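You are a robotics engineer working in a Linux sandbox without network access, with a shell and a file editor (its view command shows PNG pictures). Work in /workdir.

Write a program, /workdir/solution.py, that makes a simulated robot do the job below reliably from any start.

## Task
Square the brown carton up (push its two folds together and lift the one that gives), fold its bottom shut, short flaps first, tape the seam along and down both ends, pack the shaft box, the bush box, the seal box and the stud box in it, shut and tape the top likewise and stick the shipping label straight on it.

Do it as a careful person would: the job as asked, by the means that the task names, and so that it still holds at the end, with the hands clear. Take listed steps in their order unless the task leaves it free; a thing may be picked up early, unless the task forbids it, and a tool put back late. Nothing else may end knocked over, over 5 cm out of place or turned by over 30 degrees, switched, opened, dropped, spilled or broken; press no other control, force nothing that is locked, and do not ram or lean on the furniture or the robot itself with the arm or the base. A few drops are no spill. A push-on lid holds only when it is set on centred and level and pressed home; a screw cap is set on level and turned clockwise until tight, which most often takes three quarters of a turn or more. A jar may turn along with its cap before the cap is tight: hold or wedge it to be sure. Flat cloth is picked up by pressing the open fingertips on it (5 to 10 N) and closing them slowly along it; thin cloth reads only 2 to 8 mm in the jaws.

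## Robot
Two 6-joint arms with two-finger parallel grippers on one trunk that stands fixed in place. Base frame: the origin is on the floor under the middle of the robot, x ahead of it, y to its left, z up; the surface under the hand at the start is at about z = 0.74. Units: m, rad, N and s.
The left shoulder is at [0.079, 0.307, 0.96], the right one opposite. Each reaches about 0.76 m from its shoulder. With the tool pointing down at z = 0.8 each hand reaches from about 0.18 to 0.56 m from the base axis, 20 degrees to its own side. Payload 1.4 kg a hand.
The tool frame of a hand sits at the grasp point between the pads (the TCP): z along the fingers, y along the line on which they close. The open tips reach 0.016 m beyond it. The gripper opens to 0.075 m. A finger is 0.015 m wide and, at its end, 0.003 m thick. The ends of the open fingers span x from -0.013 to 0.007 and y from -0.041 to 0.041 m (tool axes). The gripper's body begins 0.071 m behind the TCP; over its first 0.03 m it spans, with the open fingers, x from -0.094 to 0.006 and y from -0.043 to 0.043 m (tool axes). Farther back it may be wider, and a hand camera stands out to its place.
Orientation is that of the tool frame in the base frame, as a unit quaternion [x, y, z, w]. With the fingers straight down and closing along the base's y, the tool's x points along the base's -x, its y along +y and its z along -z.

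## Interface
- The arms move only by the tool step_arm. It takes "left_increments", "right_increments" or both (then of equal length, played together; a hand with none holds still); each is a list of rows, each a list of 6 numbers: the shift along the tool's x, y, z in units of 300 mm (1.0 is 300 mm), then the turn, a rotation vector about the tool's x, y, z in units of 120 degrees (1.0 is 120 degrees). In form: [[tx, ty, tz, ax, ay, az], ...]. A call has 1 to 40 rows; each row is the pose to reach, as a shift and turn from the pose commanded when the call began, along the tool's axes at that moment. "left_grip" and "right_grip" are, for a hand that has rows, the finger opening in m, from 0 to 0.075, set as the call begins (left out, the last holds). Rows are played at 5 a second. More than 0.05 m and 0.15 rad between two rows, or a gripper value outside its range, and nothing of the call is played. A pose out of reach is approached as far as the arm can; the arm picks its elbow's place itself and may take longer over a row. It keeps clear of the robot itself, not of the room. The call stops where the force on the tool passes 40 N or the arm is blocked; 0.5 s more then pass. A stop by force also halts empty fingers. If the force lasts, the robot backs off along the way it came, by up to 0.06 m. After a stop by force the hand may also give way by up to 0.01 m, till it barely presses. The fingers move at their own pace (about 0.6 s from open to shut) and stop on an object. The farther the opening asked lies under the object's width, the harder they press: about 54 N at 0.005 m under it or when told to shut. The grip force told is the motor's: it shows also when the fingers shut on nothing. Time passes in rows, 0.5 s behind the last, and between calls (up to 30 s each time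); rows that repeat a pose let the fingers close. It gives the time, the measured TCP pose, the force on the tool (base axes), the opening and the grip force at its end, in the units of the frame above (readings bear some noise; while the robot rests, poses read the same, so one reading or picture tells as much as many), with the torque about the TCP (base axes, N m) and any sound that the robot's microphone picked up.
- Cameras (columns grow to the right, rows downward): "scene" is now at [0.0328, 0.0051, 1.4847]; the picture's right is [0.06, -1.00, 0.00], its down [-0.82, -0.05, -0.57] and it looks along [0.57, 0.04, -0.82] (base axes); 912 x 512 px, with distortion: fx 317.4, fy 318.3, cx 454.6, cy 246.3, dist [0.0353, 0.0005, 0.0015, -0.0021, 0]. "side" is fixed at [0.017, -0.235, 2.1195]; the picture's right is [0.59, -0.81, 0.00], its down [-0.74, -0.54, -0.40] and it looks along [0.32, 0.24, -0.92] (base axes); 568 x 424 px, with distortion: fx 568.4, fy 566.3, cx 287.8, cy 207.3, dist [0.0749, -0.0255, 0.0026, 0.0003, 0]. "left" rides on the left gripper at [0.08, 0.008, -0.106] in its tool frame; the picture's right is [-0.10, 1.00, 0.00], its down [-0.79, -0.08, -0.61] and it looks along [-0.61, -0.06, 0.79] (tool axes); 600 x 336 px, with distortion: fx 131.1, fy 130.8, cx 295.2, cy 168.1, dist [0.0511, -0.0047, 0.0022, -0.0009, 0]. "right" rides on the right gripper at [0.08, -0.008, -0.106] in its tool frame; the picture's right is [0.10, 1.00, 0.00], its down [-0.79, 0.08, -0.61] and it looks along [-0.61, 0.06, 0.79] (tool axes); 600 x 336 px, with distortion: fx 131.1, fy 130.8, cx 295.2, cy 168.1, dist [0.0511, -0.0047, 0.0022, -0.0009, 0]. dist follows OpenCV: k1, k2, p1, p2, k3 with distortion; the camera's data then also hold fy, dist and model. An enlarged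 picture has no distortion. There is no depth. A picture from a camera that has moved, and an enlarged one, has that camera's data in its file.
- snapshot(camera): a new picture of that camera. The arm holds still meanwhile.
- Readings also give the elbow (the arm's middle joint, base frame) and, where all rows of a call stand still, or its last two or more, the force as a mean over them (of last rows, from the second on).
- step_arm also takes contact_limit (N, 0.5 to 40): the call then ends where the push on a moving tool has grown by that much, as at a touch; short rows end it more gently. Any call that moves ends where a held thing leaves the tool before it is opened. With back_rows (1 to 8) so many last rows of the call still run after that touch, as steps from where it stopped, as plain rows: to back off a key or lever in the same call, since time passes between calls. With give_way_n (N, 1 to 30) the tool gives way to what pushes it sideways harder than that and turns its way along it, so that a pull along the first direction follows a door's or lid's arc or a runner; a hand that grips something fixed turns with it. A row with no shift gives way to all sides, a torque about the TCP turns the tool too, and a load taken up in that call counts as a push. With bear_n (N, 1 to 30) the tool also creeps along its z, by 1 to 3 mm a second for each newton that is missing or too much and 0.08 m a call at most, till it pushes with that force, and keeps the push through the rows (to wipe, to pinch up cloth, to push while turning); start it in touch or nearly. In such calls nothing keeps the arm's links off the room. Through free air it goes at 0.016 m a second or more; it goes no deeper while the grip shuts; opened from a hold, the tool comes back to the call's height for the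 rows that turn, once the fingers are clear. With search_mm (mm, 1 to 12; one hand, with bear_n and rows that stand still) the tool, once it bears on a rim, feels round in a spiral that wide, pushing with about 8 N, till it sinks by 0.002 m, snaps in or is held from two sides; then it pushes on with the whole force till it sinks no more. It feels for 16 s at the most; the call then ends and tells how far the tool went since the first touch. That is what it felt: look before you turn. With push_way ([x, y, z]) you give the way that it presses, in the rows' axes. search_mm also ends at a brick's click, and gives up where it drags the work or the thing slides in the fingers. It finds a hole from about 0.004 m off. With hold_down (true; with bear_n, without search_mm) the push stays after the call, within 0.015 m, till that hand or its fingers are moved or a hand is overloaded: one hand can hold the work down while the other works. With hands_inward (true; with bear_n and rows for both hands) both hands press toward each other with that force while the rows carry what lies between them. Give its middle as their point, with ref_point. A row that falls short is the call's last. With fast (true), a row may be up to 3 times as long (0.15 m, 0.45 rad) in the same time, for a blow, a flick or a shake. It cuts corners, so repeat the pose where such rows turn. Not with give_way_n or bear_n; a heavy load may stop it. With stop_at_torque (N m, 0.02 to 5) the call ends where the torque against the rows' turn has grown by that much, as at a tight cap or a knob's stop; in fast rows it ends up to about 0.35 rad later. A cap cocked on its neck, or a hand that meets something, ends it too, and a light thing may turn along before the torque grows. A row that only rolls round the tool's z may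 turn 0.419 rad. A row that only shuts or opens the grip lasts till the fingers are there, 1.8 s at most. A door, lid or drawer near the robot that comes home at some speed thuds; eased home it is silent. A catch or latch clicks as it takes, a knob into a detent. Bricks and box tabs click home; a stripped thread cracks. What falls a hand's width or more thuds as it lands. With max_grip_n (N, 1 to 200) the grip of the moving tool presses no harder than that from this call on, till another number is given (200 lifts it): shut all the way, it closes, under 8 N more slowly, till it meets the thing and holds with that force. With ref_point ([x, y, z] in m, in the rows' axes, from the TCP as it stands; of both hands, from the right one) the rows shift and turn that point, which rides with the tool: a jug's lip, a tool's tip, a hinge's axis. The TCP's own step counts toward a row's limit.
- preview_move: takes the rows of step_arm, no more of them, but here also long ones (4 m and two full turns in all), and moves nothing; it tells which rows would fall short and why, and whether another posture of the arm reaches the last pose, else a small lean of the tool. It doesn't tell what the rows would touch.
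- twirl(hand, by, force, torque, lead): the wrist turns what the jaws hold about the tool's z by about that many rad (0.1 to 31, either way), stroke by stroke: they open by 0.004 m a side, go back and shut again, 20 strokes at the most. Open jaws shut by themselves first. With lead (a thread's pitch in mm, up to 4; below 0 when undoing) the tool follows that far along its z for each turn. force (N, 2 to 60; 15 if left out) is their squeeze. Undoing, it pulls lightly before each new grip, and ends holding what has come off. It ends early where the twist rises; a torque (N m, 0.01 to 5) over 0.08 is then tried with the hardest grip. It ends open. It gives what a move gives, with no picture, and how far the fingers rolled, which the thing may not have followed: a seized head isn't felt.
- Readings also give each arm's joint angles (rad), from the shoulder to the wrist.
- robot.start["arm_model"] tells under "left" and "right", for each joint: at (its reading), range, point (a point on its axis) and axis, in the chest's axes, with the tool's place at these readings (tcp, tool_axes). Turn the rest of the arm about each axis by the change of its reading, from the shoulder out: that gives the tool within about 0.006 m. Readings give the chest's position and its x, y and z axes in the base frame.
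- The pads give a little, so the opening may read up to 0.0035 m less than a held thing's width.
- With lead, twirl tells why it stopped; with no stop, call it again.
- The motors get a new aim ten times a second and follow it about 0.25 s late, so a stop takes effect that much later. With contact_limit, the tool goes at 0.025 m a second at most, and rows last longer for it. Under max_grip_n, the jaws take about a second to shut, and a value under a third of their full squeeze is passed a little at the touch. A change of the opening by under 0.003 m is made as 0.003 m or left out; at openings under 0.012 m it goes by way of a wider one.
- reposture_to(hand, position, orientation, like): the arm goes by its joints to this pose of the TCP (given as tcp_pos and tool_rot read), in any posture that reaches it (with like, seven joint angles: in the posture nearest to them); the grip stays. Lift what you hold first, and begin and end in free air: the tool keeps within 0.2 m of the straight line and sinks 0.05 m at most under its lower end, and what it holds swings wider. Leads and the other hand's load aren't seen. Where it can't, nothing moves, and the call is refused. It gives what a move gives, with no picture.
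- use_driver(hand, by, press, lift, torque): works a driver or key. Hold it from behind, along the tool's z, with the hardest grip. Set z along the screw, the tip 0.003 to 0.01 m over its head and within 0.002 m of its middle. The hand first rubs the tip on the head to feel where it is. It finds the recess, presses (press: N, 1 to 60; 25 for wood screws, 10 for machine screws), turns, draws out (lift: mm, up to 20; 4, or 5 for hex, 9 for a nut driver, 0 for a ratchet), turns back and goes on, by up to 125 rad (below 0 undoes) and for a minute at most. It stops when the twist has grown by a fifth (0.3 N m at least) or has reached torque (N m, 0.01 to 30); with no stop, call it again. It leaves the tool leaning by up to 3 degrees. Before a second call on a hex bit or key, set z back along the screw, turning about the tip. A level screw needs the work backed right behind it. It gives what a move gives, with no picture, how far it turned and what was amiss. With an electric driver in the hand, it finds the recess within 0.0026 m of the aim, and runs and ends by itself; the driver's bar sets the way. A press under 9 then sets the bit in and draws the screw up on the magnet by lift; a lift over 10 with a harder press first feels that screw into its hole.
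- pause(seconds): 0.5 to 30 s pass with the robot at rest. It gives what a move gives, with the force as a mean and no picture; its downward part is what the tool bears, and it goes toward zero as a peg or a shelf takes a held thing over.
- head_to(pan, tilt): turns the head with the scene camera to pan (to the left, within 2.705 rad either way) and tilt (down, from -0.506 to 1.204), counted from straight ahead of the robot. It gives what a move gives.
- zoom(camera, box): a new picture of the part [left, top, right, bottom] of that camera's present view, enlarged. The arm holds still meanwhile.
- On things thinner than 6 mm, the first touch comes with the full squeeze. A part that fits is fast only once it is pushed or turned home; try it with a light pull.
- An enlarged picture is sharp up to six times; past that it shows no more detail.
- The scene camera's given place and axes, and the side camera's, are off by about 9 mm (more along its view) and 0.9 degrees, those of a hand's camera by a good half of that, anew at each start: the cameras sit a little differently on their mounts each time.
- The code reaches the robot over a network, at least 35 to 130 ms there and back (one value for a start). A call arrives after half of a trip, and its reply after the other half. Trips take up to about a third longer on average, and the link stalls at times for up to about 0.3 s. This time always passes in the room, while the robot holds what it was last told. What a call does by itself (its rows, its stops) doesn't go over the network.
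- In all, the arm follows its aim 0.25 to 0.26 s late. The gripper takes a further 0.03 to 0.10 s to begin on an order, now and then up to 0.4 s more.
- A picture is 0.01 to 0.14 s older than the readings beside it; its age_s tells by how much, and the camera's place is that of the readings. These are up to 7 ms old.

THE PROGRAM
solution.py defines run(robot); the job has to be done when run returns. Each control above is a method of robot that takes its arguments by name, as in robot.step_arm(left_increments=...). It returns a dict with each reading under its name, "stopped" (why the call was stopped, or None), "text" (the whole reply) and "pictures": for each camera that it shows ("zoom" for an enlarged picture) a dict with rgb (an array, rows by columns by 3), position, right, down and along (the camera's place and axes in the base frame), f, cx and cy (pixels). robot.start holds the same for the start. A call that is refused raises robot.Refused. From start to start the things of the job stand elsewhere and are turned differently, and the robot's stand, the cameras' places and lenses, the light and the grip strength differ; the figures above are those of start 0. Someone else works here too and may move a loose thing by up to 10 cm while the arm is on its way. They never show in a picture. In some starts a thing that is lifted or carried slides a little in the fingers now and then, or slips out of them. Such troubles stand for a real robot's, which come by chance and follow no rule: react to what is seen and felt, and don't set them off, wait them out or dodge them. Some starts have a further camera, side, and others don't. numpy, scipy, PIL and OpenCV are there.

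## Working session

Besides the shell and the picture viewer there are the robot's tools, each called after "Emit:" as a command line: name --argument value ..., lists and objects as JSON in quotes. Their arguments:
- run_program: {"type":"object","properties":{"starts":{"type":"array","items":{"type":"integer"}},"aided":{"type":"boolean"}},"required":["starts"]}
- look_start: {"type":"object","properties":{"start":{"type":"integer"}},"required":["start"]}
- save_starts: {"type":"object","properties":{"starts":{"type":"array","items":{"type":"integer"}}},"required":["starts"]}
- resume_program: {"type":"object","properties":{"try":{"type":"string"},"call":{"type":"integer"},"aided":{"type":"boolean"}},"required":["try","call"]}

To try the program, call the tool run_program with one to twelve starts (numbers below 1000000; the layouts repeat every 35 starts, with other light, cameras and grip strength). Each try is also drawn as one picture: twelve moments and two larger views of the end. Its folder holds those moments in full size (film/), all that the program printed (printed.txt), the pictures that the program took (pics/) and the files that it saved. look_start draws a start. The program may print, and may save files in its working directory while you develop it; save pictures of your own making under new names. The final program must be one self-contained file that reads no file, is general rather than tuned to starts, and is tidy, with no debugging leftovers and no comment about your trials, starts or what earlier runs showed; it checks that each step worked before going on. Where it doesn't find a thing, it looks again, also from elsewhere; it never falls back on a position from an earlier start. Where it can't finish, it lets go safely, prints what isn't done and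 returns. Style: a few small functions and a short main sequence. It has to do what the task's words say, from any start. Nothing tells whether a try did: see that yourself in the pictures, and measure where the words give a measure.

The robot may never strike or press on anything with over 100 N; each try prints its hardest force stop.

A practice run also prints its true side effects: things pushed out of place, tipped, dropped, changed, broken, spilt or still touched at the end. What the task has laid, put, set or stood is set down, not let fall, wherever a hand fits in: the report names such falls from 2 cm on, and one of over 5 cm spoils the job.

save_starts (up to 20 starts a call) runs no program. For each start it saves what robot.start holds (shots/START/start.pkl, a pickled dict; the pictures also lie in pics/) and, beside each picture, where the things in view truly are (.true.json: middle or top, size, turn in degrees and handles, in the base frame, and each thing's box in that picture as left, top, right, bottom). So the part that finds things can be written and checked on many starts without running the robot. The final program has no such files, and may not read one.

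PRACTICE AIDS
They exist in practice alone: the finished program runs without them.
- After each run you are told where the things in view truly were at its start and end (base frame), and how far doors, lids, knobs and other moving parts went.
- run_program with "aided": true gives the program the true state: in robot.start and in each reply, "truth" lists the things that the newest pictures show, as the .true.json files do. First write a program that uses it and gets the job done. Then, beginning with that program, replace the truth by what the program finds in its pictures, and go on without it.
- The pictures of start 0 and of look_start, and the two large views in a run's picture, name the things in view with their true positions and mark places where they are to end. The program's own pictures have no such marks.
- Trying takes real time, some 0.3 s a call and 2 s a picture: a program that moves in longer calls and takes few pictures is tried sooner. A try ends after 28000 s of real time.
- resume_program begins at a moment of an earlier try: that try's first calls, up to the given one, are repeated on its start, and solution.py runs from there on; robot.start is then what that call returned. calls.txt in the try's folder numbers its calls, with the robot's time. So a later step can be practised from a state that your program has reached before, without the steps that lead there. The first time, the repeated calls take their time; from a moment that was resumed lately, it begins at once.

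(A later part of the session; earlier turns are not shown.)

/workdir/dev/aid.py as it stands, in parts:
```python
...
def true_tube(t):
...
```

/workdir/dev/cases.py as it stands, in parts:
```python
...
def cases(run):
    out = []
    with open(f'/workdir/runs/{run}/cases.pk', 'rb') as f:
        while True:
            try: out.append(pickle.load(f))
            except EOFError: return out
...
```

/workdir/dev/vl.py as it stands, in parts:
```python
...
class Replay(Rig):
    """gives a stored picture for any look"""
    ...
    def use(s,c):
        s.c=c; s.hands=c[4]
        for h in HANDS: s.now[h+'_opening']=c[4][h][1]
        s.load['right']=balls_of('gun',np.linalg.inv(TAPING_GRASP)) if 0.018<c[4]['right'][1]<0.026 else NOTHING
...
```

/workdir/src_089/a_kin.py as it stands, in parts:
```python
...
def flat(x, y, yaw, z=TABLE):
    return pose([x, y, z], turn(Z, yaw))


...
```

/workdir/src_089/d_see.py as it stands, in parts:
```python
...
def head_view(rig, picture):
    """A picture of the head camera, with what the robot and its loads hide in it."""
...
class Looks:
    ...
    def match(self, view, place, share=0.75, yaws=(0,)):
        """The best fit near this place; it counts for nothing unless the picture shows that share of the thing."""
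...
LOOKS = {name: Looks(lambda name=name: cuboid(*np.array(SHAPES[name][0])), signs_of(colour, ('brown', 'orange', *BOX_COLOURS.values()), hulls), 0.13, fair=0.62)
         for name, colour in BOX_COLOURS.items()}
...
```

View /workdir/v/a.png

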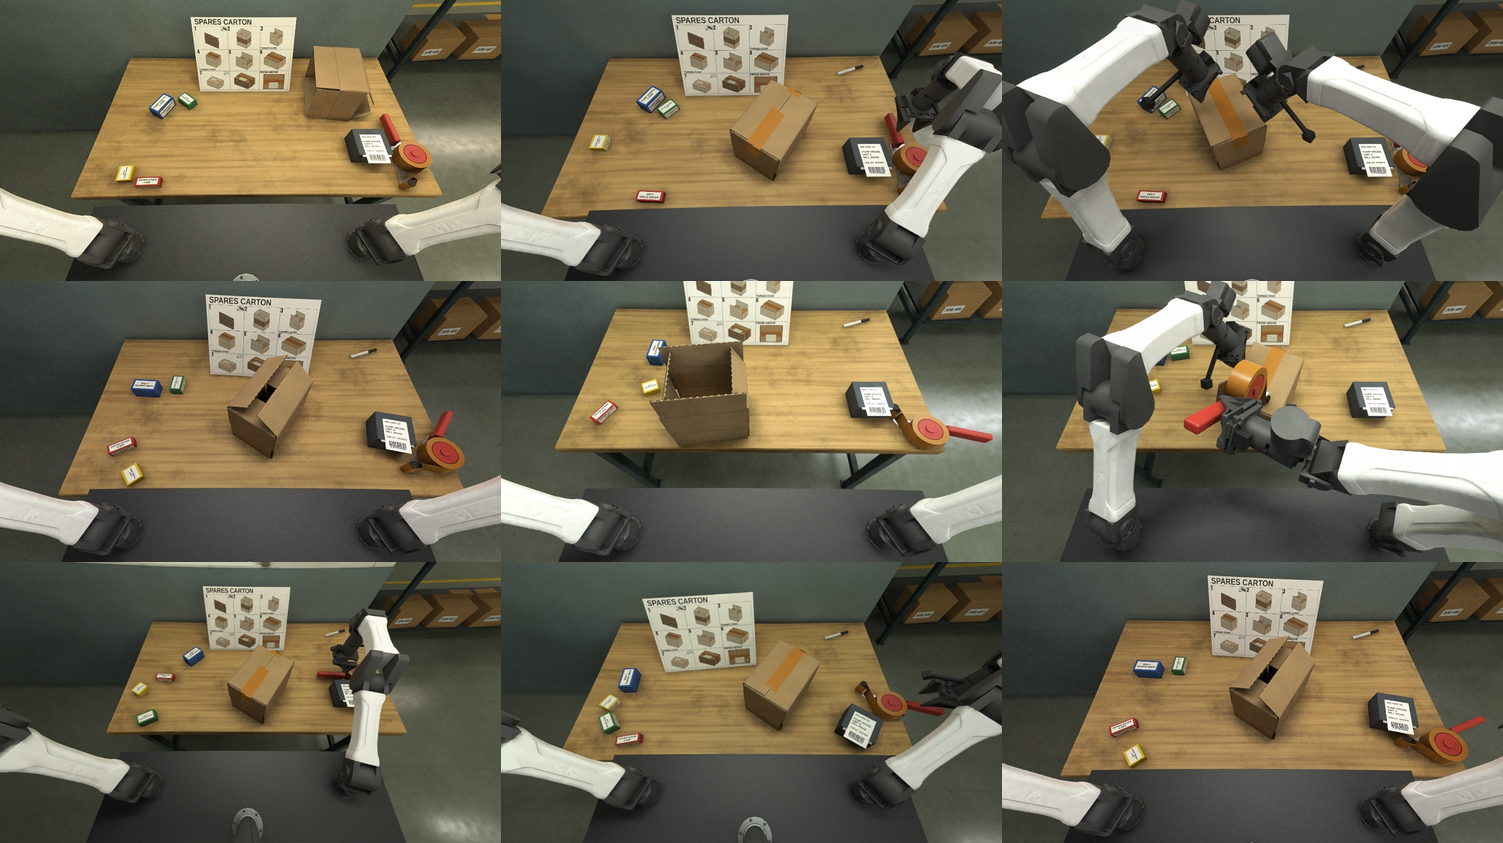

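```bash
cd /workdir; f(){ awk -v a=$2 -v b=$3 '$1>=a && $1<=b' runs/089_start$1/t.txt | cut -c1-${4:-210}; }; echo "## 193"; awk '/^== 8/{f=1} f' runs/089_start193/o.txt | grep -v "^ *turning" | cut -c1-170 | head -24; f 193 378 417 | awk 'NR%2'; echo "## 164";  awk '/^== 8/{f=1} f' runs/089_start164/o.txt | cut -c1-170 | head -14; echo "## 162"; f 162 230 243; grep -B3 -A2 "^hold" runs/089_start162/o.txt | head -8 | cut -c1-200; echo "## 165"; awk '/^== 7/{f=1} f' runs/089_start165/o.txt | cut -c1-150 | head -24; f 165 352 384 | awk 'NR%2'
```

```text
## 193
== 8 standing it upright: call 377 t 645 cpu 66 real 2403
   match [ 0.402 -0.11  55.727 90.456] 0.73 1.0 tipped @378
seam shares tipped 0.0 [np.float32(0.07490949)]
   match [ 0.419 -0.082 56.443 -4.445] 0.84 1.0 bottom shut @378
seam shares bottom shut 0.997506234413965 [np.float32(0.054181285)]
stands_up bottom shut [0. 0. 1.] 89
   match [ 0.419 -0.082 56.218 -4.437] 0.83 1.0 bottom shut @379
carton bottom shut (0.419 -0.079 55) 0.876 89 off [-0.5 -3.7  0.   1.4] {'far': 90, 'left': 97, 'near': 90, 'right': 96} [] skew -4.4
   match [ 0.472 -0.006 92.907  3.133] 0.66 0.93 bottom shut @397
   match [ 0.443  0.024 73.09   0.696] 0.39 1.0 bottom shut @399
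   match [ 0.439  0.023 74.333  1.823] 0.36 1.0 bottom shut @401
carton bottom shut (0.432 0.028 6) 0.876 89 off [ 40.  -34.8   0.   87.4] {'far': 90, 'left': 97, 'near': 90, 'right': 96} [] skew 3.1
  VISION BAD bottom shut 401
   match [  0.458   0.078 114.496   2.217] 0.9 0.91 bottom shut @417
carton bottom shut (0.456 0.079 -66) 0.876 89 off [ 1.2 -0.8  0.   1. ] {'far': 90, 'left': 97, 'near': 90, 'right': 96} [] skew 2.2
RETRY 417 there is no room for the arms None
   match [  0.477   0.032 113.847  87.669] 0.82 1.0 tipped @421
seam shares tipped 0.0 [np.float32(0.067708805)]
   match [  0.457   0.078 114.507   1.93 ] 0.9 1.0 bottom shut @421
seam shares bottom shut 0.997506234413965 [np.float32(0.073422484)]
stands_up bottom shut [0. 0. 1.] 89
   match [  0.457   0.078 114.747   1.426] 0.89 1.0 bottom shut @422
carton bottom shut (0.456 0.079 -66) 0.876 89 off [ 1.  -0.5  0.   1.2] {'far': 90, 'left': 97, 'near': 90, 'right': 96} [] skew 1.4
RETRY 422 there is no room for the arms None
380 653 travel<slide<drag C[417, -82, 876]/55/0 bbf=90 bw=91 fbf=90 lbf=97 rbf=96 L[-3, 100, 219]F[0, 0, 0]o0   
382 658 track<slide<drag C[417, -81, 876]/55/0 bbf=90 bw=91 fbf=90 lbf=97 rbf=96 L[-4, 100, 200]F[0, 0, 1]o0 R[3, -103, 199]F[0, 0, 1]o0   
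384 660 slide<drag<drag_shut C[417, -81, 876]/55/0 bbf=90 bw=91 fbf=90 lbf=97 rbf=96 L[-4, 100, 188]F[0, 0, -7]o0 R[2, -102, 187]F[0, 0, -6]o0   
386 662 track<slide<drag C[420, -56, 876]/47/0 bbf=90 bw=91 fbf=90 lbf=97 rbf=96 L[1, 101, 188]F[3, 1, -7]o0 R[1, -99, 187]F[-2, 2, -6]o0   
388 664 track<slide<drag C[423, -34, 874]/35/1 bbf=90 bw=91 fbf=90 lbf=97 rbf=96 L[2, 101, 186]F[4, 1, -7]o0 R[2, -98, 186]F[-3, 1, -5]o0   
390 666 track<slide<drag C[429, -14, 875]/24/1 bbf=90 bw=91 fbf=90 lbf=97 rbf=96 L[4, 102, 187]F[3, 2, -7]o0 R[1, -97, 186]F[-3, 1, -5]o0   
392 668 track<slide<drag C[432, 6, 875]/15/1 bbf=90 bw=91 fbf=90 lbf=97 rbf=96 L[5, 105, 187]F[2, 2, -6]o0 R[0, -96, 187]F[-2, 1, -6]o0   
394 670 track<slide<drag C[435, 29, 875]/5/1 bbf=90 bw=91 fbf=90 lbf=97 rbf=96 L[6, 106, 187]F[2, 2, -7]o0 R[0, -95, 187]F[-2, 1, -6]o0   
396 673 shift<slide<drag C[433, 28, 876]/5/0 bbf=90 bw=91 fbf=90 lbf=97 rbf=96 L[7, 104, 236]F[0, 0, 0]o0 R[3, -95, 237]F[0, 0, 0]o0   
400 682 travel<retire<sightings C[432, 28, 876]/6/0  L[-173, 622, 242]F[0, 0, 1]o0   
403 694 travel<slide<drag C[433, 28, 876]/5/0 bbf=90 bw=91 fbf=90 lbf=97 rbf=96 R[91, -100, 220]F[0, 0, 0]o0   
405 695 track<slide<drag C[433, 28, 876]/5/0 bbf=90 bw=91 fbf=90 lbf=97 rbf=96 L[-65, -34, 198]F[0, 0, 1]o0 R[93, -102, 204]F[0, 0, 1]o0   
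407 699 track<slide<drag C[426, 33, 876]/2/0 bbf=90 bw=91 fbf=90 ftf=3 lbf=97 rbf=96 L[-63, -24, 189]F[0, 4, -6]o0 R[89, -100, 188]F[-3, -2, -6]o0   
409 701 track<slide<drag C[435, 56, 876]/-23/0 bbf=90 bw=91 fbf=90 ftf=2 lbf=97 rbf=96 L[-62, -17, 189]F[0, 4, -7]o0 R[86, -103, 188]F[-2, -3, -5]o0   
411 703 track<slide<drag C[444, 67, 876]/-41/0 bbf=90 bw=91 fbf=90 lbf=97 rbf=96 L[-63, -10, 189]F[-1, 4, -7]o0 R[81, -105, 188]F[-1, -4, -5]o0   
413 705 track<slide<drag C[451, 76, 876]/-59/0 bbf=90 bw=91 fbf=90 ftf=2 lbf=97 rbf=96 L[-64, -1, 188]F[-1, 4, -8]o0 R[78, -110, 189]F[-1, -4, -5]o0   
415 707 track<slide<drag C[455, 80, 876]/-67/0 bbf=90 bw=91 fbf=90 lbf=97 rbf=96 L[-63, 1, 189]F[2, 4, -9]o0 R[75, -112, 189]F[-2, -4, -5]o0   
## 164
== 8 standing it upright: call 360 t 604 cpu 65 real 2066
   match [ 0.392 -0.129 53.111 89.194] 0.76 1.0 tipped @361
seam shares tipped 0.0 [np.float32(0.07744265)]
   match [ 0.409 -0.102 53.673 -3.513] 0.9 1.0 bottom shut @361
seam shares bottom shut 0.997506234413965 [np.float32(0.055085238)]
stands_up bottom shut [0. 0. 1.] 88
   match [ 0.409 -0.103 53.537 -4.561] 0.86 1.0 bottom shut @362
carton bottom shut (0.410 -0.099 52) 0.876 88 off [-1.7 -3.2  0.   1.2] {'far': 90, 'near': 90, 'left': 92, 'right': 91} [] skew -4.6
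   match [ 0.44   0.018 67.164  3.445] 0.3 0.96 bottom shut @380
   match [ 0.477 -0.01  88.59   2.24 ] 0.66 1.0 bottom shut @382
   match [ 0.454 -0.005 87.907  3.251] 0.42 1.0 bottom shut @384
carton bottom shut (0.439 0.028 0) 0.876 88 off [ 38.  -37.4   0.   88.3] {'far': 90, 'near': 90, 'left': 92, 'right': 91} [] skew 2.2
  VISION BAD bottom shut 384
   match [ 0.472  0.06  99.478  0.577] 0.83 0.84 bottom shut @400
## 162
230 419 track<pick<take_gun C[440, -99, 876]/56/0  R[-379, -290, 65]F[0, 0, 0]o52   
231 420 track<pick<take_gun C[440, -99, 876]/56/0  R[-378, -290, 9]F[0, 0, -1]o52   
232 421 track<pick<take_gun C[440, -99, 876]/56/0  R[-383, -285, 5]F[-1, 2, 1]o52   
233 423 grip<pick<take_gun C[440, -99, 876]/56/0  R[-387, -278, 6]F[-1, 1, 1]o22 red [394, -593, 769]/-174/0  
234 424 shift<pick<take_gun C[440, -99, 876]/56/0  R[-382, -281, 41]F[-1, 1, 5]o22 red [398, -593, 802]/-174/2  
236 431 travel<hold_down<bring_gun C[437, -102, 876]/56/0 bbf=54 bw=92 fbf=52 lbf=98 rbf=98 L[3, 91, 271]F[0, 0, 1]o75   
237 432 track<hold_down<bring_gun C[435, -105, 876]/57/0 bbf=53 bw=92 fbf=52 lbf=98 rbf=98 L[8, 90, 238]F[0, 0, 0]o75   
238 433 track<hold_down<bring_gun C[434, -107, 876]/58/0 bbf=53 bw=92 fbf=54 lbf=98 rbf=98 L[11, 88, 226]F[-1, 0, -1]o75   
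239 434 track<hold_down<bring_gun C[433, -107, 876]/58/0 bbf=58 bw=92 fbf=52 lbf=98 rbf=98 L[9, 88, 219]F[-1, -1, -2]o63   
240 436 track<hold_down<bring_gun C[432, -110, 876]/58/0 bbf=68 bw=92 fbf=52 lbf=98 rbf=98 L[11, 87, 213]F[-1, -2, -5]o56   
241 437 track<hold_down<bring_gun C[433, -110, 876]/58/0 bbf=73 bw=92 fbf=52 lbf=98 rbf=98 L[13, 88, 209]F[-2, -5, -9]o52   
242 439 hold_down<bring_gun<persist C[438, -101, 876]/58/0 bbf=76 bw=92 fbf=52 lbf=98 rbf=98 L[11, 89, 203]F[-2, -5, -17]o52   
has_moved gun False 2
   match [  0.437  -0.1    57.531  -4.74   97.099 100.302  54.919  54.662] 0.88 1.0 bottom folded @235
carton bottom ajar (0.440 -0.099 56) 0.876 88 off [-2.9 -1.2  0.   1.6] {'far': 54, 'left': 98, 'near': 52, 'right': 98} [97, 100, 55, 55] skew -4.7
hold 0.012165750286598057 [  3.298  -3.835 -17.199] bbf=76 bw=92 fbf=52 lbf=98 lw=88 rbf=98
   match [ 0.441 -0.1   59.118 -3.2  ] 0.76 0.65 bottom shut @243
held (0.438 -0.101 58) off [2.6 0.9 0.  1. ]
--
roll (-0.08, 0.0125, -6) (0, -7) true [-8, -69, 10] read [-1, -53, 27] box [1, 2] est [ -5. -72.   1.] pull [ 0.2  0.6 -1. ] riprip
## 165
== 7 taping the bottom: call 351 t 614 cpu 65 real 1946
   match [  0.353  -0.613 168.   ] 0.88 1.0 gun @352
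gun (0.350 -0.611 168) 0 off [ 2.6 -1.7  0.   0. ]
   match [  0.371  -0.641 166.5  ] 0.78 0.91 gun @354
has_moved gun True 3
   match [  0.353  -0.613 168.   ] 0.88 1.0 gun @356
gun (0.350 -0.611 168) 0 off [ 2.6 -1.7  0.   0. ]
   match [  0.379  -0.649 167.   ] 0.7 0.91 gun @358
has_moved gun False 3
   match [  0.333  -0.651 142.   ] 0.88 1.0 gun @368
gun (0.331 -0.650 142) 0 off [ 1.9 -1.3  0.   0. ]
   match [  0.343  -0.683 139.5  ] 0.71 0.86 gun @370
has_moved gun True 2
   match [  0.333  -0.651 142.   ] 0.87 1.0 gun @372
gun (0.331 -0.650 142) 0 off [ 1.9 -1.3  0.   0. ]
   match [  0.344  -0.685 141.   ] 0.71 0.91 gun @374
has_moved gun False 2
  STOP 380 stopped in row 4 (right hand): the force on the tool passed its limit at 40 N (the readings are from []
RETRY 384 the tape gun could not be taken None
   match [  0.331  -0.65  140.   ] 0.88 1.0 gun @386
gun (0.328 -0.649 140) 0 off [ 2.6 -1.5  0.   0. ]
   match [  0.343  -0.688 138.5  ] 0.63 0.91 gun @388
has_moved gun False 3
   match [  0.321  -0.65  128.   ] 0.83 1.0 gun @398
353 618 travel<pick<take_gun C[432, -68, 876]/56/0  R[-463, -302, 87]F[1, 1, -2]o52   
357 623 travel<pick<take_gun C[432, -68, 876]/56/0  R[-463, -311, 91]F[1, 2, -3]o52   
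360 626 track<pick<take_gun C[432, -68, 876]/56/0  R[-454, -304, 45]F[0, -1, -8]o52 red [354, -612, 773]/168/6  
362 628 grip<pick<take_gun C[432, -68, 876]/56/0  R[-462, -298, 43]F[-1, 0, -13]o0 red [349, -611, 773]/170/6  
364 631 pick<take_gun<bring_gun C[432, -68, 876]/56/0  R[-462, -277, 16]F[0, 0, -2]o0 red [345, -612, 769]/168/0  
366 635 shift<pick<take_gun C[432, -68, 876]/56/0  R[-490, -291, 86]F[0, 0, 2]o75   
369 640 travel<pick<take_gun C[432, -68, 876]/56/0  R[-530, -315, 80]F[0, 0, 0]o52   
373 645 travel<pick<take_gun C[432, -68, 876]/56/0  R[-530, -312, 77]F[0, 0, 1]o52   
376 648 track<pick<take_gun C[432, -68, 876]/56/0  R[-532, -313, 48]F[0, -1, -13]o52   
378 650 grip<pick<take_gun C[432, -68, 876]/56/0  R[-535, -311, 48]F[0, 0, -14]o0 red [332, -646, 769]/143/0  
380 653 pick<take_gun<bring_gun C[432, -68, 876]/56/0  R[-533, -304, 54]F[0, -1, -13]o0   stopped in row 4 (right hand): the force on the tool passed its limit 
382 656 shift<pick<take_gun C[432, -68, 876]/56/0  R[-529, -299, 112]F[0, 0, 2]o75   
```

```bash
cd /workdir; python3 mont.py v/a.png 3 0.55 $(python3 dev/cases.py 089_start193:$(seq -s, 396 402) 089_start164:$(seq -s, 380 385) 089_start162:$(seq -s, 236 244) 089_start165:$(seq -s, 351 353) | tr ' ' '\n' | uniq | tee /tmp/l.txt); cat /tmp/l.txt | tr '\n' ' '; grep -n "def check" -B1 -A50 src/d_see.py | head -90
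```

```text
/tmp/c_089_start193_397.png /tmp/c_089_start193_399.png /tmp/c_089_start193_401.png /tmp/c_089_start164_380.png /tmp/c_089_start164_382.png /tmp/c_089_start164_384.png /tmp/c_089_start162_243.png /tmp/c_089_start165_351.png /tmp/c_089_start165_352.png 286-
287:    def check(self, rig, place, *options):
288-        return self.match(look(rig, put(place, self.middle), self.radius), place, *options)
289-
290-    def likely_places(self, view, z):
291-        """The places at this height that look most like the thing, the best first."""
292-        mask, points = view.plan(self.signs(view) > 0.5, z + self.middle[2])
293-        faces = self.shape(*self.bends[0]) - self.middle
294-        half, scores = int(np.linalg.norm(faces[..., :2], axis=-1).max() / 0.004) + 5, 0
295-        for yaw in range(0, self.period, 15):
296-            inside = np.zeros((2 * half + 1,) * 2, np.uint8)
297-            for corners in put(flat(0, 0, yaw), faces)[..., 1::-1]:
298-                cv2.fillConvexPoly(inside, np.int32(np.round(half + corners / 0.004)), 1)
299-            kernel = 2.0 * inside - cv2.dilate(inside, np.ones((7, 7)))
300-            scores = np.maximum(scores, cv2.filter2D(np.float32(mask), -1, kernel, borderType=cv2.BORDER_CONSTANT))
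301-        least = max(6, 0.1 * scores.max())
302-        while scores.max() > least:
303-            point = points[np.unravel_index(scores.argmax(), scores.shape)]
304-            scores[np.linalg.norm(points - point, axis=-1) < 0.6 * self.radius] = 0
305-            yield point
306-
307-    def sightings(self, rig, name, guess, z):
308-        """Looks where the thing should be, then again with the arms aside, then all over the table, then with the head turned."""
309-        if guess is not None:
310-            yield self.check(rig, guess)
311-            for hand in sorted(HANDS, key=lambda hand: gap(rig.at(hand), guess)[0]):
312-                if rig.retire(hand):
313-                    yield self.check(rig, guess)
314-        others = [b for other in ('gun', 'leaflet') if other != name for b in rig.blocks.get(other, ())]
315-        about = pose(R=np.eye(3) if guess is None else guess[:3, :3]) @ pose(-self.middle)
316-        for pan in (0, 0.3, -0.3):
317-            view = turn_head(rig, pan)
318-            for height in sorted({z, z if guess is None else guess[2, 3]}, reverse=True):
319-                points = [p for p in self.likely_places(view, height) if clearance(np.r_[p, 0][None, None], others)[0] > 0.01]
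320-                for point in points[:3]:
321-                    yield self.check(rig, moved(about, point), 0.35 if pan else 0.5, range(10 - self.period // 2, self.period // 2, 20))
322-
323-    def search(self, rig, name, guess=None, z=TABLE):
324-        """The thing's place and how it is bent; the more looks it takes, the less good the best of them need be."""
325-        found = Sighting(0, None, ())
326-        for count, sighting in enumerate(self.sightings(rig, name, guess, z)):
327-            found = max(found, sighting, key=lambda fit: fit.quality)
328-            if found.quality > max(self.fair, self.good - 0.05 * count):
329-                break
330-        if rig.head[0]:
331-            turn_head(rig, 0)
332-        if found.quality < self.fair:
333-            raise Trouble(f'the {name} is not to be seen as it should be')
334-        return found.place, found.bends
335-
336-
337-def turn_head(rig, pan, tilt=1.05):
```

View /workdir/v/a.png

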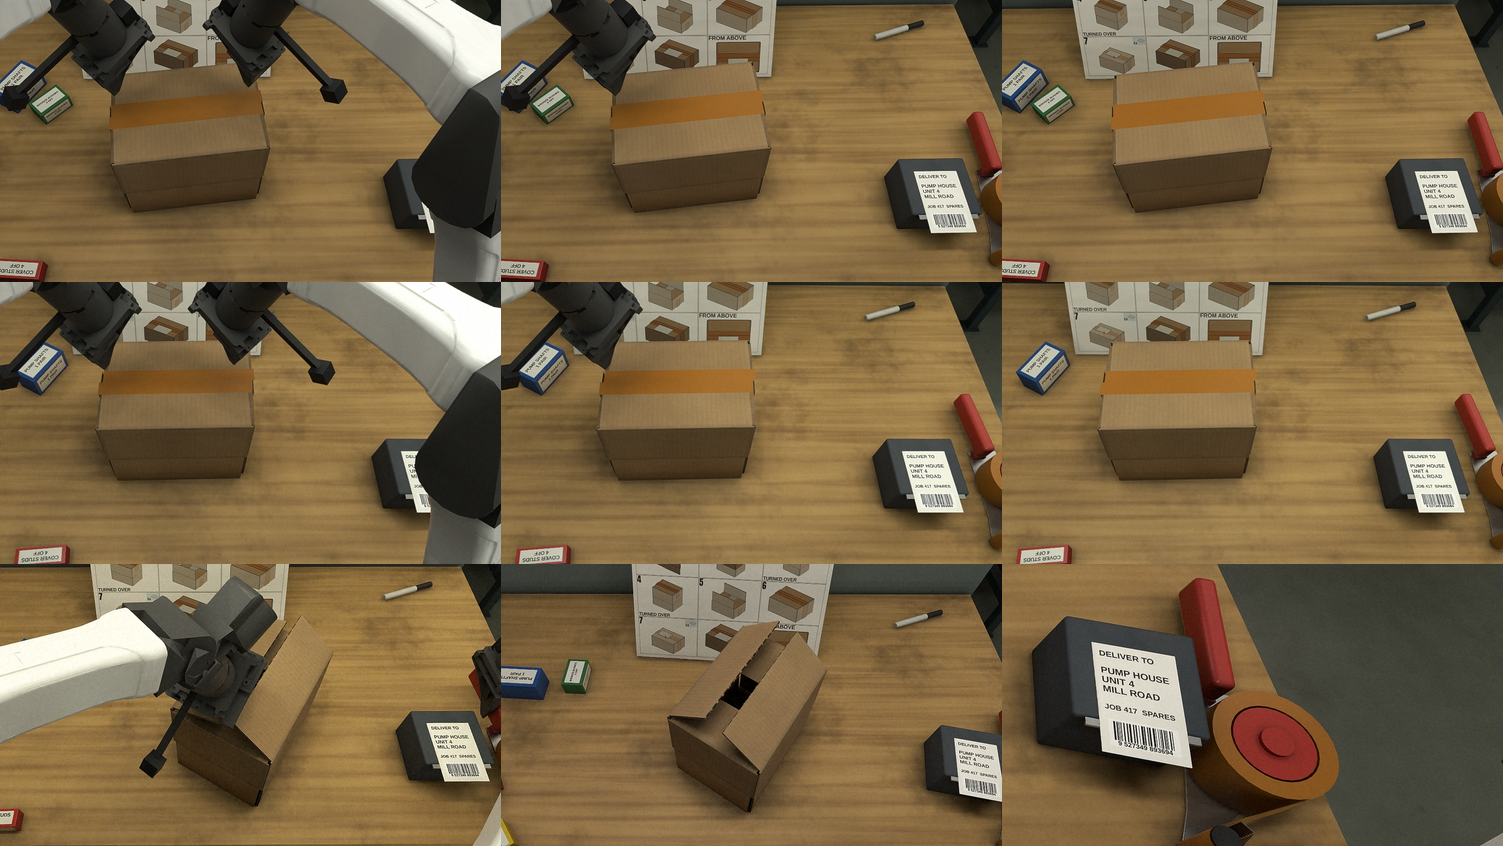

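```bash
cd /workdir; f(){ awk -v a=$2 -v b=$3 '$1>=a && $1<=b' runs/089_start$1/t.txt | sed 's/<[a-z_]* C/ C/; s/bw=[0-9]* //' | cut -c1-${4:-170}; }; echo "## 185 short"; awk '/^== 5/{f=1} /^== 6/{f=0} f' runs/089_start185/o.txt | grep -v -E "match|turning" | cut -c1-150 | tr '\n' '|' | sed 's/| bend//g' | tr '|' '\n' | head -30; f 185 140 160 | awk 'NR%2'; echo "## 185 tape"; awk '/^== 7/{f=1} /RETRY 460/{f=0} f' runs/089_start185/o.txt | grep -E "^roll|roller " | sed 's/np.float64//g; s/  */ /g' | cut -c1-130 | sed -n '9,50p' | awk 'NR%2'; f 185 444 447 260; echo "## 165 long"; awk '/^== 6/{f=1} /^== 7/{f=0} f' runs/089_start165/o.txt | grep -v -E "match|turning" | cut -c1-150 | tr '\n' '|' | sed 's/| bend//g' | tr '|' '\n' | cut -c1-330 | head -20;  f 165 226 256 | awk 'NR%3==0'; echo "## 185 long"; f 185 305 335 | awk 'NR%3==0'
```

```text
## 185 short
== 5 folding the short bottom flaps: call 138 t 250 cpu 37 real 800
carton bottom open (0.459 0.067 17) 0.876 81 off [ 3.1 -1.4  0.   2.3] {'far': 0, 'right': 0, 'near': 0, 'left': 0} [1, 1, 4, 1] skew -9.9
carton bottom open (0.450 0.057 7) 0.876 84 off [ 2.4 -1.9  0.   0. ] {'far': 1, 'right': 0, 'near': 0, 'left': 0} [1, 1, 3, 1] skew -5.3
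astray 0.006230785038360914
turn 0 0.017483877033258734 {'right': -90, 'left': -75}
 gives {'left': np.float64(-0.001534177695440958), 'right': np.float64(-0.0013173890634135897)}
carton bottom open (0.447 0.065 10) 0.876 88 off [ 2.2 -2.1  0.   1.8] {'far': 1, 'right': 0, 'near': 0, 'left': 0} [1, 2, 4, 1] skew -2.5 -5 -1 9 3 23 8 35 1 49 -5 63 -2 77 2 91 1 105 8 118 13 125 -20 139 2 153 3 155 1
carton bottom folded (0.428 0.159 13) 0.876 84 off [ 4.  -0.   0.   0.8] {'far': 0, 'right': 5, 'near': -2, 'left': 23} [25, 8, 3, 0] skew -5.1
turn 0 0.002792487714856762 {'right': -90, 'left': -90}
 gives {'left': np.float64(-0.0032500242470612038), 'right': np.float64(-0.003241581052824196)}
carton bottom folded (0.450 0.066 8) 0.876 91 off [ 2.9 -1.6  0.   1.5] {'far': 0, 'right': 5, 'near': -1, 'left': 23} [25, 7, 3, -1] skew 0.4 -3 1 11 1 25 3 39 3 53 -1 67 -2 81 0 95 2 109 10 118 -6 132 -3 146 2 155 -1
carton bottom folded (0.435 0.161 7) 0.876 85 off [ 2.  -0.9  0.   0.5] {'far': 0, 'right': 5, 'near': -2, 'left': 24} [25, 8, 2, 0] skew -4.7
turn 0 -0.032609964734524335 {'right': -90, 'left': -90}
 gives {'left': np.float64(-0.0025819221601416685), 'right': np.float64(-0.0024552713374742527)}
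carton bottom folded (0.439 0.065 5) 0.876 93 off [ 2.7 -1.1  0.   1.2] {'far': -1, 'right': 5, 'near': -2, 'left': 24} [26, 7, 3, -1] skew 2.6 -3 1 11 0 25 3 39 4 53 -3 67 -1 81 2 95 6 109 6 123 -1 137 2 151 3 155 3
carton bottom folded (0.432 0.145 6) 0.876 87 off [ 0.8 -2.1  0.   0.3] {'far': -2, 'right': 27, 'near': -1, 'left': 24} [27, 30, 1, -1] skew -1.8
RETRY 257 the short flaps would not stay in None
carton bottom folded (0.432 0.145 6) 0.876 87 off [ 2.1 -1.9  0.   0.6] {'far': -2, 'right': 27, 'near': -1, 'left': 24} [26, 30, 2, -2] skew -2.2 16 -1 30 1 44 4 58 7 71 7 84 -7 98 3 112 1 126 -1 140 0 154 7 155 5
carton bottom folded (0.437 0.136 5) 0.876 88 off [-1.2 -2.3  0.   0.6] {'far': -1, 'right': 101, 'near': -1, 'left': 97} [104, 97, 0, -2] skew -1.0
140 257 travel<retire C[457, 67, 876]/17/0 R[-443, -597, 245]F[-1, 0, -1]o13   
142 266 track<take_flap C[459, 67, 876]/17/0 L[81, 49, 271]F[0, 0, 0]o70   
144 269 grip<take_flap C[464, 69, 877]/17/0 bbf=7 L[78, 49, 248]F[0, 0, 1]o3   
146 270 track<swing_to C[458, 64, 876]/13/0 bbf=7 L[79, 50, 248]F[1, -1, -1]o3   
148 272 track<swing_to C[454, 59, 876]/9/0 bbf=7 L[79, 52, 248]F[1, -1, 0]o3   
150 273 track<swing_to C[452, 57, 876]/6/0 bbf=7 L[78, 55, 248]F[1, -1, 0]o3   
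152 276 shift<leave_flap C[450, 57, 876]/7/0 L[86, 54, 269]F[0, 0, 0]o50   
155 287 travel<turn_over C[448, 57, 876]/7/0 L[4, 139, 153]F[-1, 0, 0]o50   
157 292 turn_over<on_station C[450, 60, 876]/8/0 L[2, 116, 149]F[-1, 0, 1]o50 R[1, -129, 147]F[0, 1, 1]o50   
159 295 insist<turn_over C[449, 60, 889]/7/1 L[1, 114, 163]F[0, -6, 1]o50 R[0, -125, 159]F[0, 6, 1]o50   
## 185 tape
roll (-0.1365, -0.016, -3) (7, 0) true [0, -128, -13] read [1, -114, -7] box [-1, 8] est [ 4. -132. -20.] pull [-0.5 0.1 1. ] ripr
roll (-0.1365, 0.028, -3) (0, 0) true [0, -124, 42] read [-2, -119, 47] box [-1, 8] est [ 2. -137. 35.] pull [-0.5 -0.2 -0.6] ripr
 roller 0.78 [-4. 1. -2.]
roll (-0.109, 0.028, -3) (0, 0) true [-5, -101, 33] read [-4, -94, 40] box [-1, 8] est [ -1. -112. 23.] pull [-0.8 -0.1 -0.2] ripr
roll (-0.109, 0.028, -3) (0, 0) true [-4, -102, 36] read [-2, -94, 43] box [-1, 8] est [ 1. -112. 26.] pull [-1.1 0.3 0.6] ripripr
roll (-0.109, 0.0125, -3) (0, -7) true [-2, -95, 11] read [-1, -89, 13] box [-1, 8] est [ 1. -103. 11.] pull [ 0.2 -0.7 -0. ] ripr
 roller off [-1. 0.]
roll (-0.05, 0.0125, -10) (0, -7) true [1, -53, 11] read [3, -45, 17] box [-1, 8] est [ 2. -54. 14.] pull [-0.8 0.2 0.5] ripriprip
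 roller 0.8 [-5. -4. -3.]
roll (0.02, 0.0125, -28) (0, -7) true [3, 14, 11] read [7, 24, 23] box [0, 6] est [ 2. 17. 19.] pull [-2.5 1.1 0.8] ripripriprip
 roller off [-1. 4.]
 roller 0.23 [-13. 5. -8.]
roll (0.09, 0.0125, -48) (0, -7) true [6, 77, 12] read [8, 94, 22] box [0, 6] est [-1. 87. 19.] pull [-3.4 2.7 0.2] ripripriprip
 roller 0.45 [ 7. -5. 4.]
roll (0.152, 0.018, -48) (0, 0) true [19, 157, 37] read [22, 169, 54] box [0, 5] est [ 14. 161. 44.] pull [-0.9 0.1 -2.7] ripripri
roll (0.152, 0.018, -48) (0, 0) true [3, 147, 16] read [6, 160, 31] box [0, 5] est [ -3. 152. 22.] pull [-0.5 -0.9 -4.4] ripriprip
roll (0.15, -0.013, -48) (0, 0) true [-27, 149, -55] read [-23, 161, -43] box [0, 6] est [-33. 154. -51.] pull [ 2. -2. -3.1] ripr
roll (0.1365, -0.013, -48) (-7, 0) true [-11, 85, 13] read [-11, 94, 30] box [0, 5] est [-21. 87. 21.] pull [ 9. -9. -9.] p, snap,
444 862 insist<roll C[477, -28, 876]/65/0 bbf=91 fbf=90 lbf=97 rbf=101 L[63, 6, 183]F[0, 1, -13]o0 R[25, 234, 364]F[0, 2, -4]o22 red [321, 53, 1069]/-29/83 rip 
445 865 insist<roll C[477, -29, 876]/65/0 bbf=91 fbf=90 lbf=97 rbf=101 L[61, 0, 188]F[0, 1, -13]o0 R[16, 286, 318]F[0, -1, 8]o22 red [267, 61, 1022]/-35/74 rip stopped in row 10 (right hand): the arm was blocked; the commanded pos
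446 866 insist<roll C[477, -29, 876]/65/0 bbf=91 fbf=90 lbf=97 rbf=101 L[64, 6, 182]F[0, 1, -13]o0 R[20, 285, 398]F[1, -1, 1]o22 red [272, 74, 1095]/-23/88  
447 868 insist<roll C[477, -29, 876]/65/0 bbf=91 fbf=90 lbf=97 rbf=101 L[64, 6, 182]F[0, 1, -13]o0 R[19, 279, 388]F[3, -1, 0]o22 red [275, 70, 1087]/-25/87  
## 165 long
== 6 folding the long bottom flaps: call 202 t 375 cpu 50 real 1224
carton bottom folded (0.433 0.004 -4) 0.876 92 off [ 3.6 -1.   0.   1.1] {'far': -1, 'near': -2, 'left': 96, 'right': 102} [99, 99, 0, -4] skew 1.7
carton bottom folded (0.418 -0.080 49) 0.876 88 off [ 1.8 -1.5  0.   1.7] {'far': 1, 'near': -1, 'left': 96, 'right': 102} [31, 103, 2, 0] skew -3.3
  VISION BAD flap left 218
astray 0.0038394366780994116 -3 4 11 6 25 2 39 3 53 4 67 1 81 -1 88 1 -5 1 9 -1 23 4 37 1 51 -23 65 6 78 1 88 2
carton bottom folded (0.472 -0.004 56) 0.876 88 off [ 0.7 -1.5  0.   1.8] {'far': 49, 'near': 1, 'left': 96, 'right': 102} [93, 102, 50, 3] skew -3.7
carton bottom folded (0.431 -0.083 49) 0.876 88 off [3.  0.  0.  1.5] {'far': 49, 'near': 0, 'left': 96, 'right': 102} [93, 102, 51, 1] skew -3.4 46 3 60 2 74 -1 88 1 88 1 -4 3 10 1 24 5 38 4 52 -30 66 7 78 0 88 -2
carton bottom folded (0.477 0.014 53) 0.876 88 off [ 1.5 -1.1  0.   1.9] {'far': 49, 'near': 1, 'left': 98, 'right': 102} [96, 101, 50, 2] skew -3.3
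carton bottom folded (0.427 -0.074 55) 0.876 88 off [ 2.3 -0.1  0.   1.5] {'far': 49, 'near': 0, 'left': 96, 'right': 102} [94, 101, 51, 1] skew -4.4 46 3 60 1 74 -1 88 1 88 1 -4 3 10 0 24 3 38 2 52 -1 66 1 80 1 88 9 88 10 88 9 88 8 88 8 88 8 88 8 88 8 88 8 88 8 88 8 88 8
carton bottom folded (0.432 -0.068 56) 0.876 88 off [ 2.6 -0.5  0.   1.3] {'far': 54, 'near': 53, 'left': 96, 'right': 102} [92, 102, 55, 54] skew -4.
228 418 track<bend C[422, -76, 876]/51/0 bbf=51 fbf=4 lbf=96 rbf=102 L[33, -2, 232]F[-6, -1, -4]o0 R[-92, -2, 227]F[5, 0, 0]o40   
231 421 track<bend C[422, -76, 876]/51/0 bbf=90 fbf=4 lbf=96 rbf=102 L[10, -3, 194]F[-3, 0, -5]o0 R[-93, -1, 225]F[4, 0, 0]o40   
235 424 track<bend C[422, -76, 876]/51/0 bbf=91 lbf=96 rbf=102 L[14, -3, 191]F[0, 0, -11]o0 R[-102, -1, 257]F[0, 0, 0]o40   
238 427 track<bend C[430, -64, 876]/51/0 bbf=91 btf=10 fbf=11 ftf=-2 lbf=96 rbf=102 L[-3, -2, 192]F[-6, 0, -11]o0 R[-83, -1, 227]F[9, 0, -1]o40   
242 431 track<bend C[468, -9, 876]/57/0 bbf=49 lbf=96 rbf=102 L[-55, 10, 147]F[0, 0, 1]o0 R[-113, 4, 201]F[1, 0, -1]o40   
245 438 bend_long_flaps<fold_long_flaps C[471, -5, 876]/56/0 bbf=49 fbf=4 lbf=96 rbf=102 L[-66, 11, 148]F[0, 0, 1]o0 R[-124, 11, 181]F[1, -1, -10]o40   
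248 450 travel<retire C[472, -4, 876]/56/0  R[-671, -130, 245]F[0, 0, 0]o40   
252 459 track<take_flap C[472, -4, 876]/56/0 bbf=49 lbf=96 rbf=102 L[-86, 44, 250]F[0, 0, 0]o70   
255 463 track<swing_to C[454, -40, 876]/51/0 bbf=49 lbf=96 rbf=102 L[-89, 44, 250]F[-1, -1, -1]o2   
## 185 long
307 664 track<bend C[468, -30, 876]/63/0 bbf=45 fbf=4 lbf=97 rbf=101 L[39, 0, 233]F[-6, 0, -3]o0 R[-91, -4, 227]F[5, 0, 0]o40   
310 667 track<bend C[468, -30, 876]/64/0 bbf=86 fbf=4 lbf=97 rbf=101 L[14, -1, 191]F[-2, 0, -4]o0 R[-90, -3, 227]F[4, 0, 0]o40   
314 670 track<bend C[468, -28, 876]/63/0 bbf=91 lbf=97 rbf=101 L[16, 0, 182]F[0, 0, -11]o0 R[-101, -6, 259]F[2, 0, -1]o40   
317 673 track<bend C[480, 18, 876]/67/0 bbf=69 lbf=97 rbf=101 L[-59, 18, 156]F[-2, 0, -5]o0 R[-90, -4, 243]F[2, 0, 0]o40   
321 676 track<bend C[493, 35, 876]/65/0 bbf=69 fbf=2 lbf=97 rbf=101 L[-44, 5, 149]F[-1, 0, 0]o0 R[-100, -5, 204]F[1, 0, -1]o40   
324 678 track<bend C[493, 37, 876]/65/0 bbf=70 fbf=11 lbf=97 rbf=101 L[-57, 8, 153]F[-2, 0, 0]o0 R[-91, -8, 198]F[3, -1, -8]o40   
327 687 bend_long_flaps<fold_long_flaps C[497, 48, 876]/66/0 bbf=52 btf=2 lbf=97 rbf=101 L[2, -7, 273]F[0, 0, 0]o0 R[-173, -6, 273]F[-1, 0, 0]o40   
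331 704 travel<take_flap C[497, 48, 876]/66/0 bbf=52 lbf=97 rbf=101 L[-81, 43, 285]F[0, 1, 1]o70   
334 708 grip<take_flap C[492, 36, 877]/64/0 bbf=52 fbf=4 lbf=97 rbf=101 L[-75, 43, 250]F[0, 1, 1]o3   
```

```bash
cd /workdir; sed -n 235,286p src/d_see.py; grep -n "^LOOKS" -A22 src/d_see.py | cut -c1-220; cat > /tmp/g.py <<'E'
import sys
exec(open('/workdir/dev/vl.py').read())
import re
for run in sys.argv[1:]:
    cs={c[1]:c for c in cases(run) if c[0].startswith('fit')}; o=open(f'/workdir/runs/{run}/o.txt').read()
    for m in re.finditer(r'ajar .*\n(?:  VISION.*\n)*(?:  STOP.*\n)*hold (\S+) \[.*?\] (.*)\n +match .*? (\S+) (\S+) (bottom|top) shut @(\d+)',o):
        c=cs[int(m[6])]; end=m[5]
        f=true_tube(c[3]); C=flat(*c[5][0][:3])
        rig=Replay(); rig.use(c); rig.mount,rig.grey=c[6]; rig.wide=c[2]
        view=head_view(rig,c[2]); s=LOOKS[end+' folded'].match(view,C,0.3)
        print(run[:3]+run[9:],end[:3],round(float(m[1])*1000),re.findall(r'[bf]%sf=(\d+)'%end[0],m[2]),m[3],'folded',round(s.quality,2),np.round(s.bends[3:]),flush=True)
E
(timeout 60 python3 /tmp/g.py $(ls runs | grep -E '^088') > /tmp/h1.txt 2>&1 &); timeout 60 python3 /tmp/g.py $(ls runs | grep -E '^089') > /tmp/h2.txt 2>&1; sleep 4; cat /tmp/h1.txt /tmp/h2.txt
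```

```text
def merit(view, faces):
    return sharpness(view, faces) + 600 * support(view, faces)


def fit_edges(view, shape, values, spread, reach=22):
    """Moves a shape, by about this spread, so that most of its edges come to lie on sharp ones in the picture."""
    faces = placed(shape, values)
    seen = in_sight(view, edge_pieces(faces), faces)
    if seen.sum() < 6:
        return values
    pixels = view.pixels(edge_pieces(faces)[seen])
    normals, sharp = contrasts(view, pixels, reach)
    marks = sharp / (sharp + 0.12) * np.linalg.norm(pixels[:, 1] - pixels[:, 0], axis=1)[:, None] / 40
    slopes = np.array([((view.pixels(edge_pieces(placed(shape, values + move))[seen]) - pixels).mean(1) * normals).sum(1) for move in np.diag(spread)])
    chance, kept = np.random.default_rng(0), np.zeros((1, len(values)))
    for width in np.geomspace(1.2, 0.04, 12):
        guesses = chance.choice(kept, 600) + chance.normal(0, width, (600, len(values))) * (chance.random((600, len(values))) < 0.6)
        offsets = np.clip(np.int32(guesses @ slopes + reach + 0.5), 0, 2 * reach)
        scores = ndimage.gaussian_filter1d(marks, 0.8 + 1.5 * width, axis=1)[np.arange(len(marks)), offsets].sum(1)
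        kept = guesses[np.argsort(0.25 * (guesses ** 2).sum(1) - scores)[:20]]
    return values + kept.mean(0) * spread


Sighting = namedtuple('Sighting', 'quality place bends')


class Looks:
    """What a thing looks like: its shape, which may bend in these ways, and the signs that a picture gives of it.

    A good fit is believed at once, a fair one only if more looks give no better."""

    def __init__(self, shape, signs, radius, bends=((),), steps=(), refine=None, good=0.72, fair=0.52, period=180):
        self.shape, self.signs, self.radius, self.bends, self.refine = shape, signs, radius, bends, refine
        self.steps, self.good, self.fair, self.period = np.r_[0.07 * radius, 0.07 * radius, 8, steps], good, fair, period
        self.middle = shape(*bends[0]).mean((0, 1))

    def match(self, view, place, share=0.75, yaws=(0,)):
        """The best fit near this place; it counts for nothing unless the picture shows that share of the thing."""
        view.eye[2, 3] += TABLE - place[2, 3]
        signs = np.float32(self.signs(view))
        turned = [place @ pose(self.middle, turn(Z, yaw)) @ pose(-self.middle) for yaw in yaws]
        values = fit_outline(view, signs, self.shape, [np.r_[T[:2, 3], yaw_of(T), bend] for T in turned for bend in self.bends], self.steps)
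        if self.refine:
            values = self.refine(view, signs, self.shape, values)
        quality, shown = agreement(view, signs, placed(self.shape, values))
        if self.refine:
            quality = 0.3 * quality + 0.7 * support(view, placed(self.shape, values))
        log('   match', values, round(quality, 2), round(shown, 2), keep_match(self, view, values, quality, shown))
        return Sighting(quality * (shown > share), flat(*values[:3], place[2, 3]), values[3:])

448:LOOKS = {name: Looks(lambda name=name: cuboid(*np.array(SHAPES[name][0])), signs_of(colour, ('brown', 'orange', *BOX_COLOURS.values()), hulls), 0.13, fair=0.62)
449-         for name, colour in BOX_COLOURS.items()}
450:LOOKS.update({
451-    'gun': Looks(gun_shape, signs_of('red', ('brown', 'orange', 'grey')), 0.18, period=360),
452-    'label': Looks(label_shape, signs_of('white', ('brown', 'orange', 'black', 'grey')), 0.125),
453-    'tube': Looks(tube_shape(DEPTH + FLAP), card_signs, 0.27, [(2,), (25,), (55,), (90,)], [6], refine_tube, 0.66),
454-    'tipped': Looks(tube_shape(DEPTH + 0.004), card_signs, 0.25, [(90,)], [0], refine_walls)})
455-for end in CREASE:
456-    LOOKS[end + ' open'] = Looks(upright_shape(end), card_signs, 0.25, [(skew, 0, 0, 0, 0) for skew in ((0, -14, 14) if end == 'bottom' else (0,))],
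457-                                 [0] * 5, partial(refine_walls, bends=(3,) * 5), 0.62)
458-    LOOKS[end + ' folded'] = LOOKS[end + ' ajar'] = Looks(
459-        upright_shape(end), card_signs, 0.25, [(0, 60, 60, 0, 0), (0, 95, 95, 0, 0), (0, 90, 90, 0, 27), (0, 90, 90, 53, 53)], [0] * 5, refine_upright, 0.62)
460-    LOOKS[end + ' shut'] = Looks(shut_shape(end), card_signs, 0.25, [(0,)], [0], refine_walls)
461-
462-
463-def plate_edges(view):
464-    """Pieces of the plate's edge that the retired arms leave in sight, and how sharp an edge, and the first one outward, is beside them."""
465-    front, side, z = PLATE
466-    corners = np.array([[-0.07, -side, z], [front, -side, z], [front, side, z], [-0.07, side, z]])
467-    pieces = edge_pieces(corners[None], 24)[:72]
468-    pieces = pieces[view.contains(view.pixels(pieces) + [0, 6]).all(1) & (abs(pieces[:, :, 0] - 0.06) > 0.066).all(1)]
469-    normals, sharp = contrasts(view, view.pixels(pieces), 32)
470-    sharp = np.minimum(sharp, 0.25)
471-    return pieces.mean(1), normals, sharp, sharp - np.pad(np.maximum.accumulate(sharp, 1), ((0, 0), (4, 0)))[:, :-4]
472-
088152 bot 10 ['90', '89'] 0.93 folded 0.88 [90. 89.]
088162 bot 7 ['90', '90'] 0.82 folded 0.86 [91. 89.]
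088164 bot -5 ['88', '86'] 0.9 folded 0.93 [90. 91.]
088164 top -3 ['84', '85'] 0.89 folded 0.88 [90. 85.]
088164 top -8 ['90', '90'] 0.87 folded 0.84 [65. 85.]
088167 bot -7 ['91', '90'] 0.85 folded 0.86 [89. 89.]
088167 top -4 ['85', '86'] 0.94 folded 0.95 [89. 87.]
088170 bot -9 ['90', '88'] 0.82 folded 0.83 [55. 90.]
088171 bot 4 ['90', '90'] 0.84 folded 0.91 [88. 89.]
088171 top 3 ['90', '90'] 0.94 folded 0.93 [90. 88.]
088173 bot 3 ['90', '90'] 0.88 folded 0.88 [92. 89.]
088173 top 1 ['90', '90'] 0.96 folded 0.96 [90. 88.]
088175 bot 2 ['91', '90'] 0.81 folded 0.83 [24. 91.]
088175 top 2 ['90', '90'] 0.94 folded 0.93 [90. 85.]
088177 bot 5 ['88', '90'] 0.85 folded 0.93 [87. 90.]
088177 top 5 ['90', '87'] 0.98 folded 0.98 [89. 86.]
088177 top 4 ['90', '90'] 0.98 folded 0.98 [87. 85.]
088181 bot -2 ['90', '90'] 0.8 folded 0.88 [91. 90.]
088181 top -1 ['89', '89'] 0.88 folded 0.87 [91. 88.]
088183 bot 5 ['89', '90'] 0.81 folded 0.88 [88. 88.]
088183 bot 5 ['90', '90'] 0.84 folded 0.87 [89. 89.]
088183 top 4 ['90', '89'] 0.91 folded 0.84 [ 4. 88.]
089152 bot 10 ['90', '90'] 0.95 folded 0.94 [90. 91.]
089152 bot 9 ['90', '90'] 0.89 folded 0.92 [23. 88.]
089162 bot 12 ['76', '52'] 0.76 folded 0.85 [81. 53.]
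089164 bot -7 ['90', '89'] 0.88 folded 0.88 [91. 90.]
089164 top -2 ['84', '82'] 0.84 folded 0.86 [87. 81.]
089170 bot -9 ['90', '88'] 0.82 folded 0.83 [64. 92.]
089170 top -3 ['83', '84'] 0.93 folded 0.93 [88. 84.]
089177 bot 5 ['88', '90'] 0.87 folded 0.93 [88. 82.]
089177 bot 5 ['90', '90'] 0.89 folded 0.93 [35. 88.]
089183 bot 5 ['89', '90'] 0.81 folded 0.85 [91. 91.]
089183 top 4 ['90', '89'] 0.91 folded 0.91 [91. 91.]
089185 bot -6 ['91', '89'] 0.81 folded 0.9 [91. 88.]
089185 bot -5 ['91', '90'] 0.86 folded 0.8 [30. 87.]
089191 bot 6 ['89', '90'] 0.74 folded 0.81 [12. 90.]
089191 top 6 ['90', '88'] 0.83 folded 0.84 [88. 85.]
089192 bot 6 ['89', '90'] 0.82 folded 0.88 [89. 92.]
089192 top 6 ['90', '89'] 0.91 folded 0.91 [90. 86.]
089193 bot -2 ['89', '90'] 0.77 folded 0.83 [ 1. 90.]
089193 bot -2 ['90', '90'] 0.85 folded 0.85 [ 5. 88.]
089195 bot 8 ['89', '90'] 0.86 folded 0.94 [51. 91.]
089195 top 6 ['90', '89'] 0.96 folded 0.97 [89. 86.]
```

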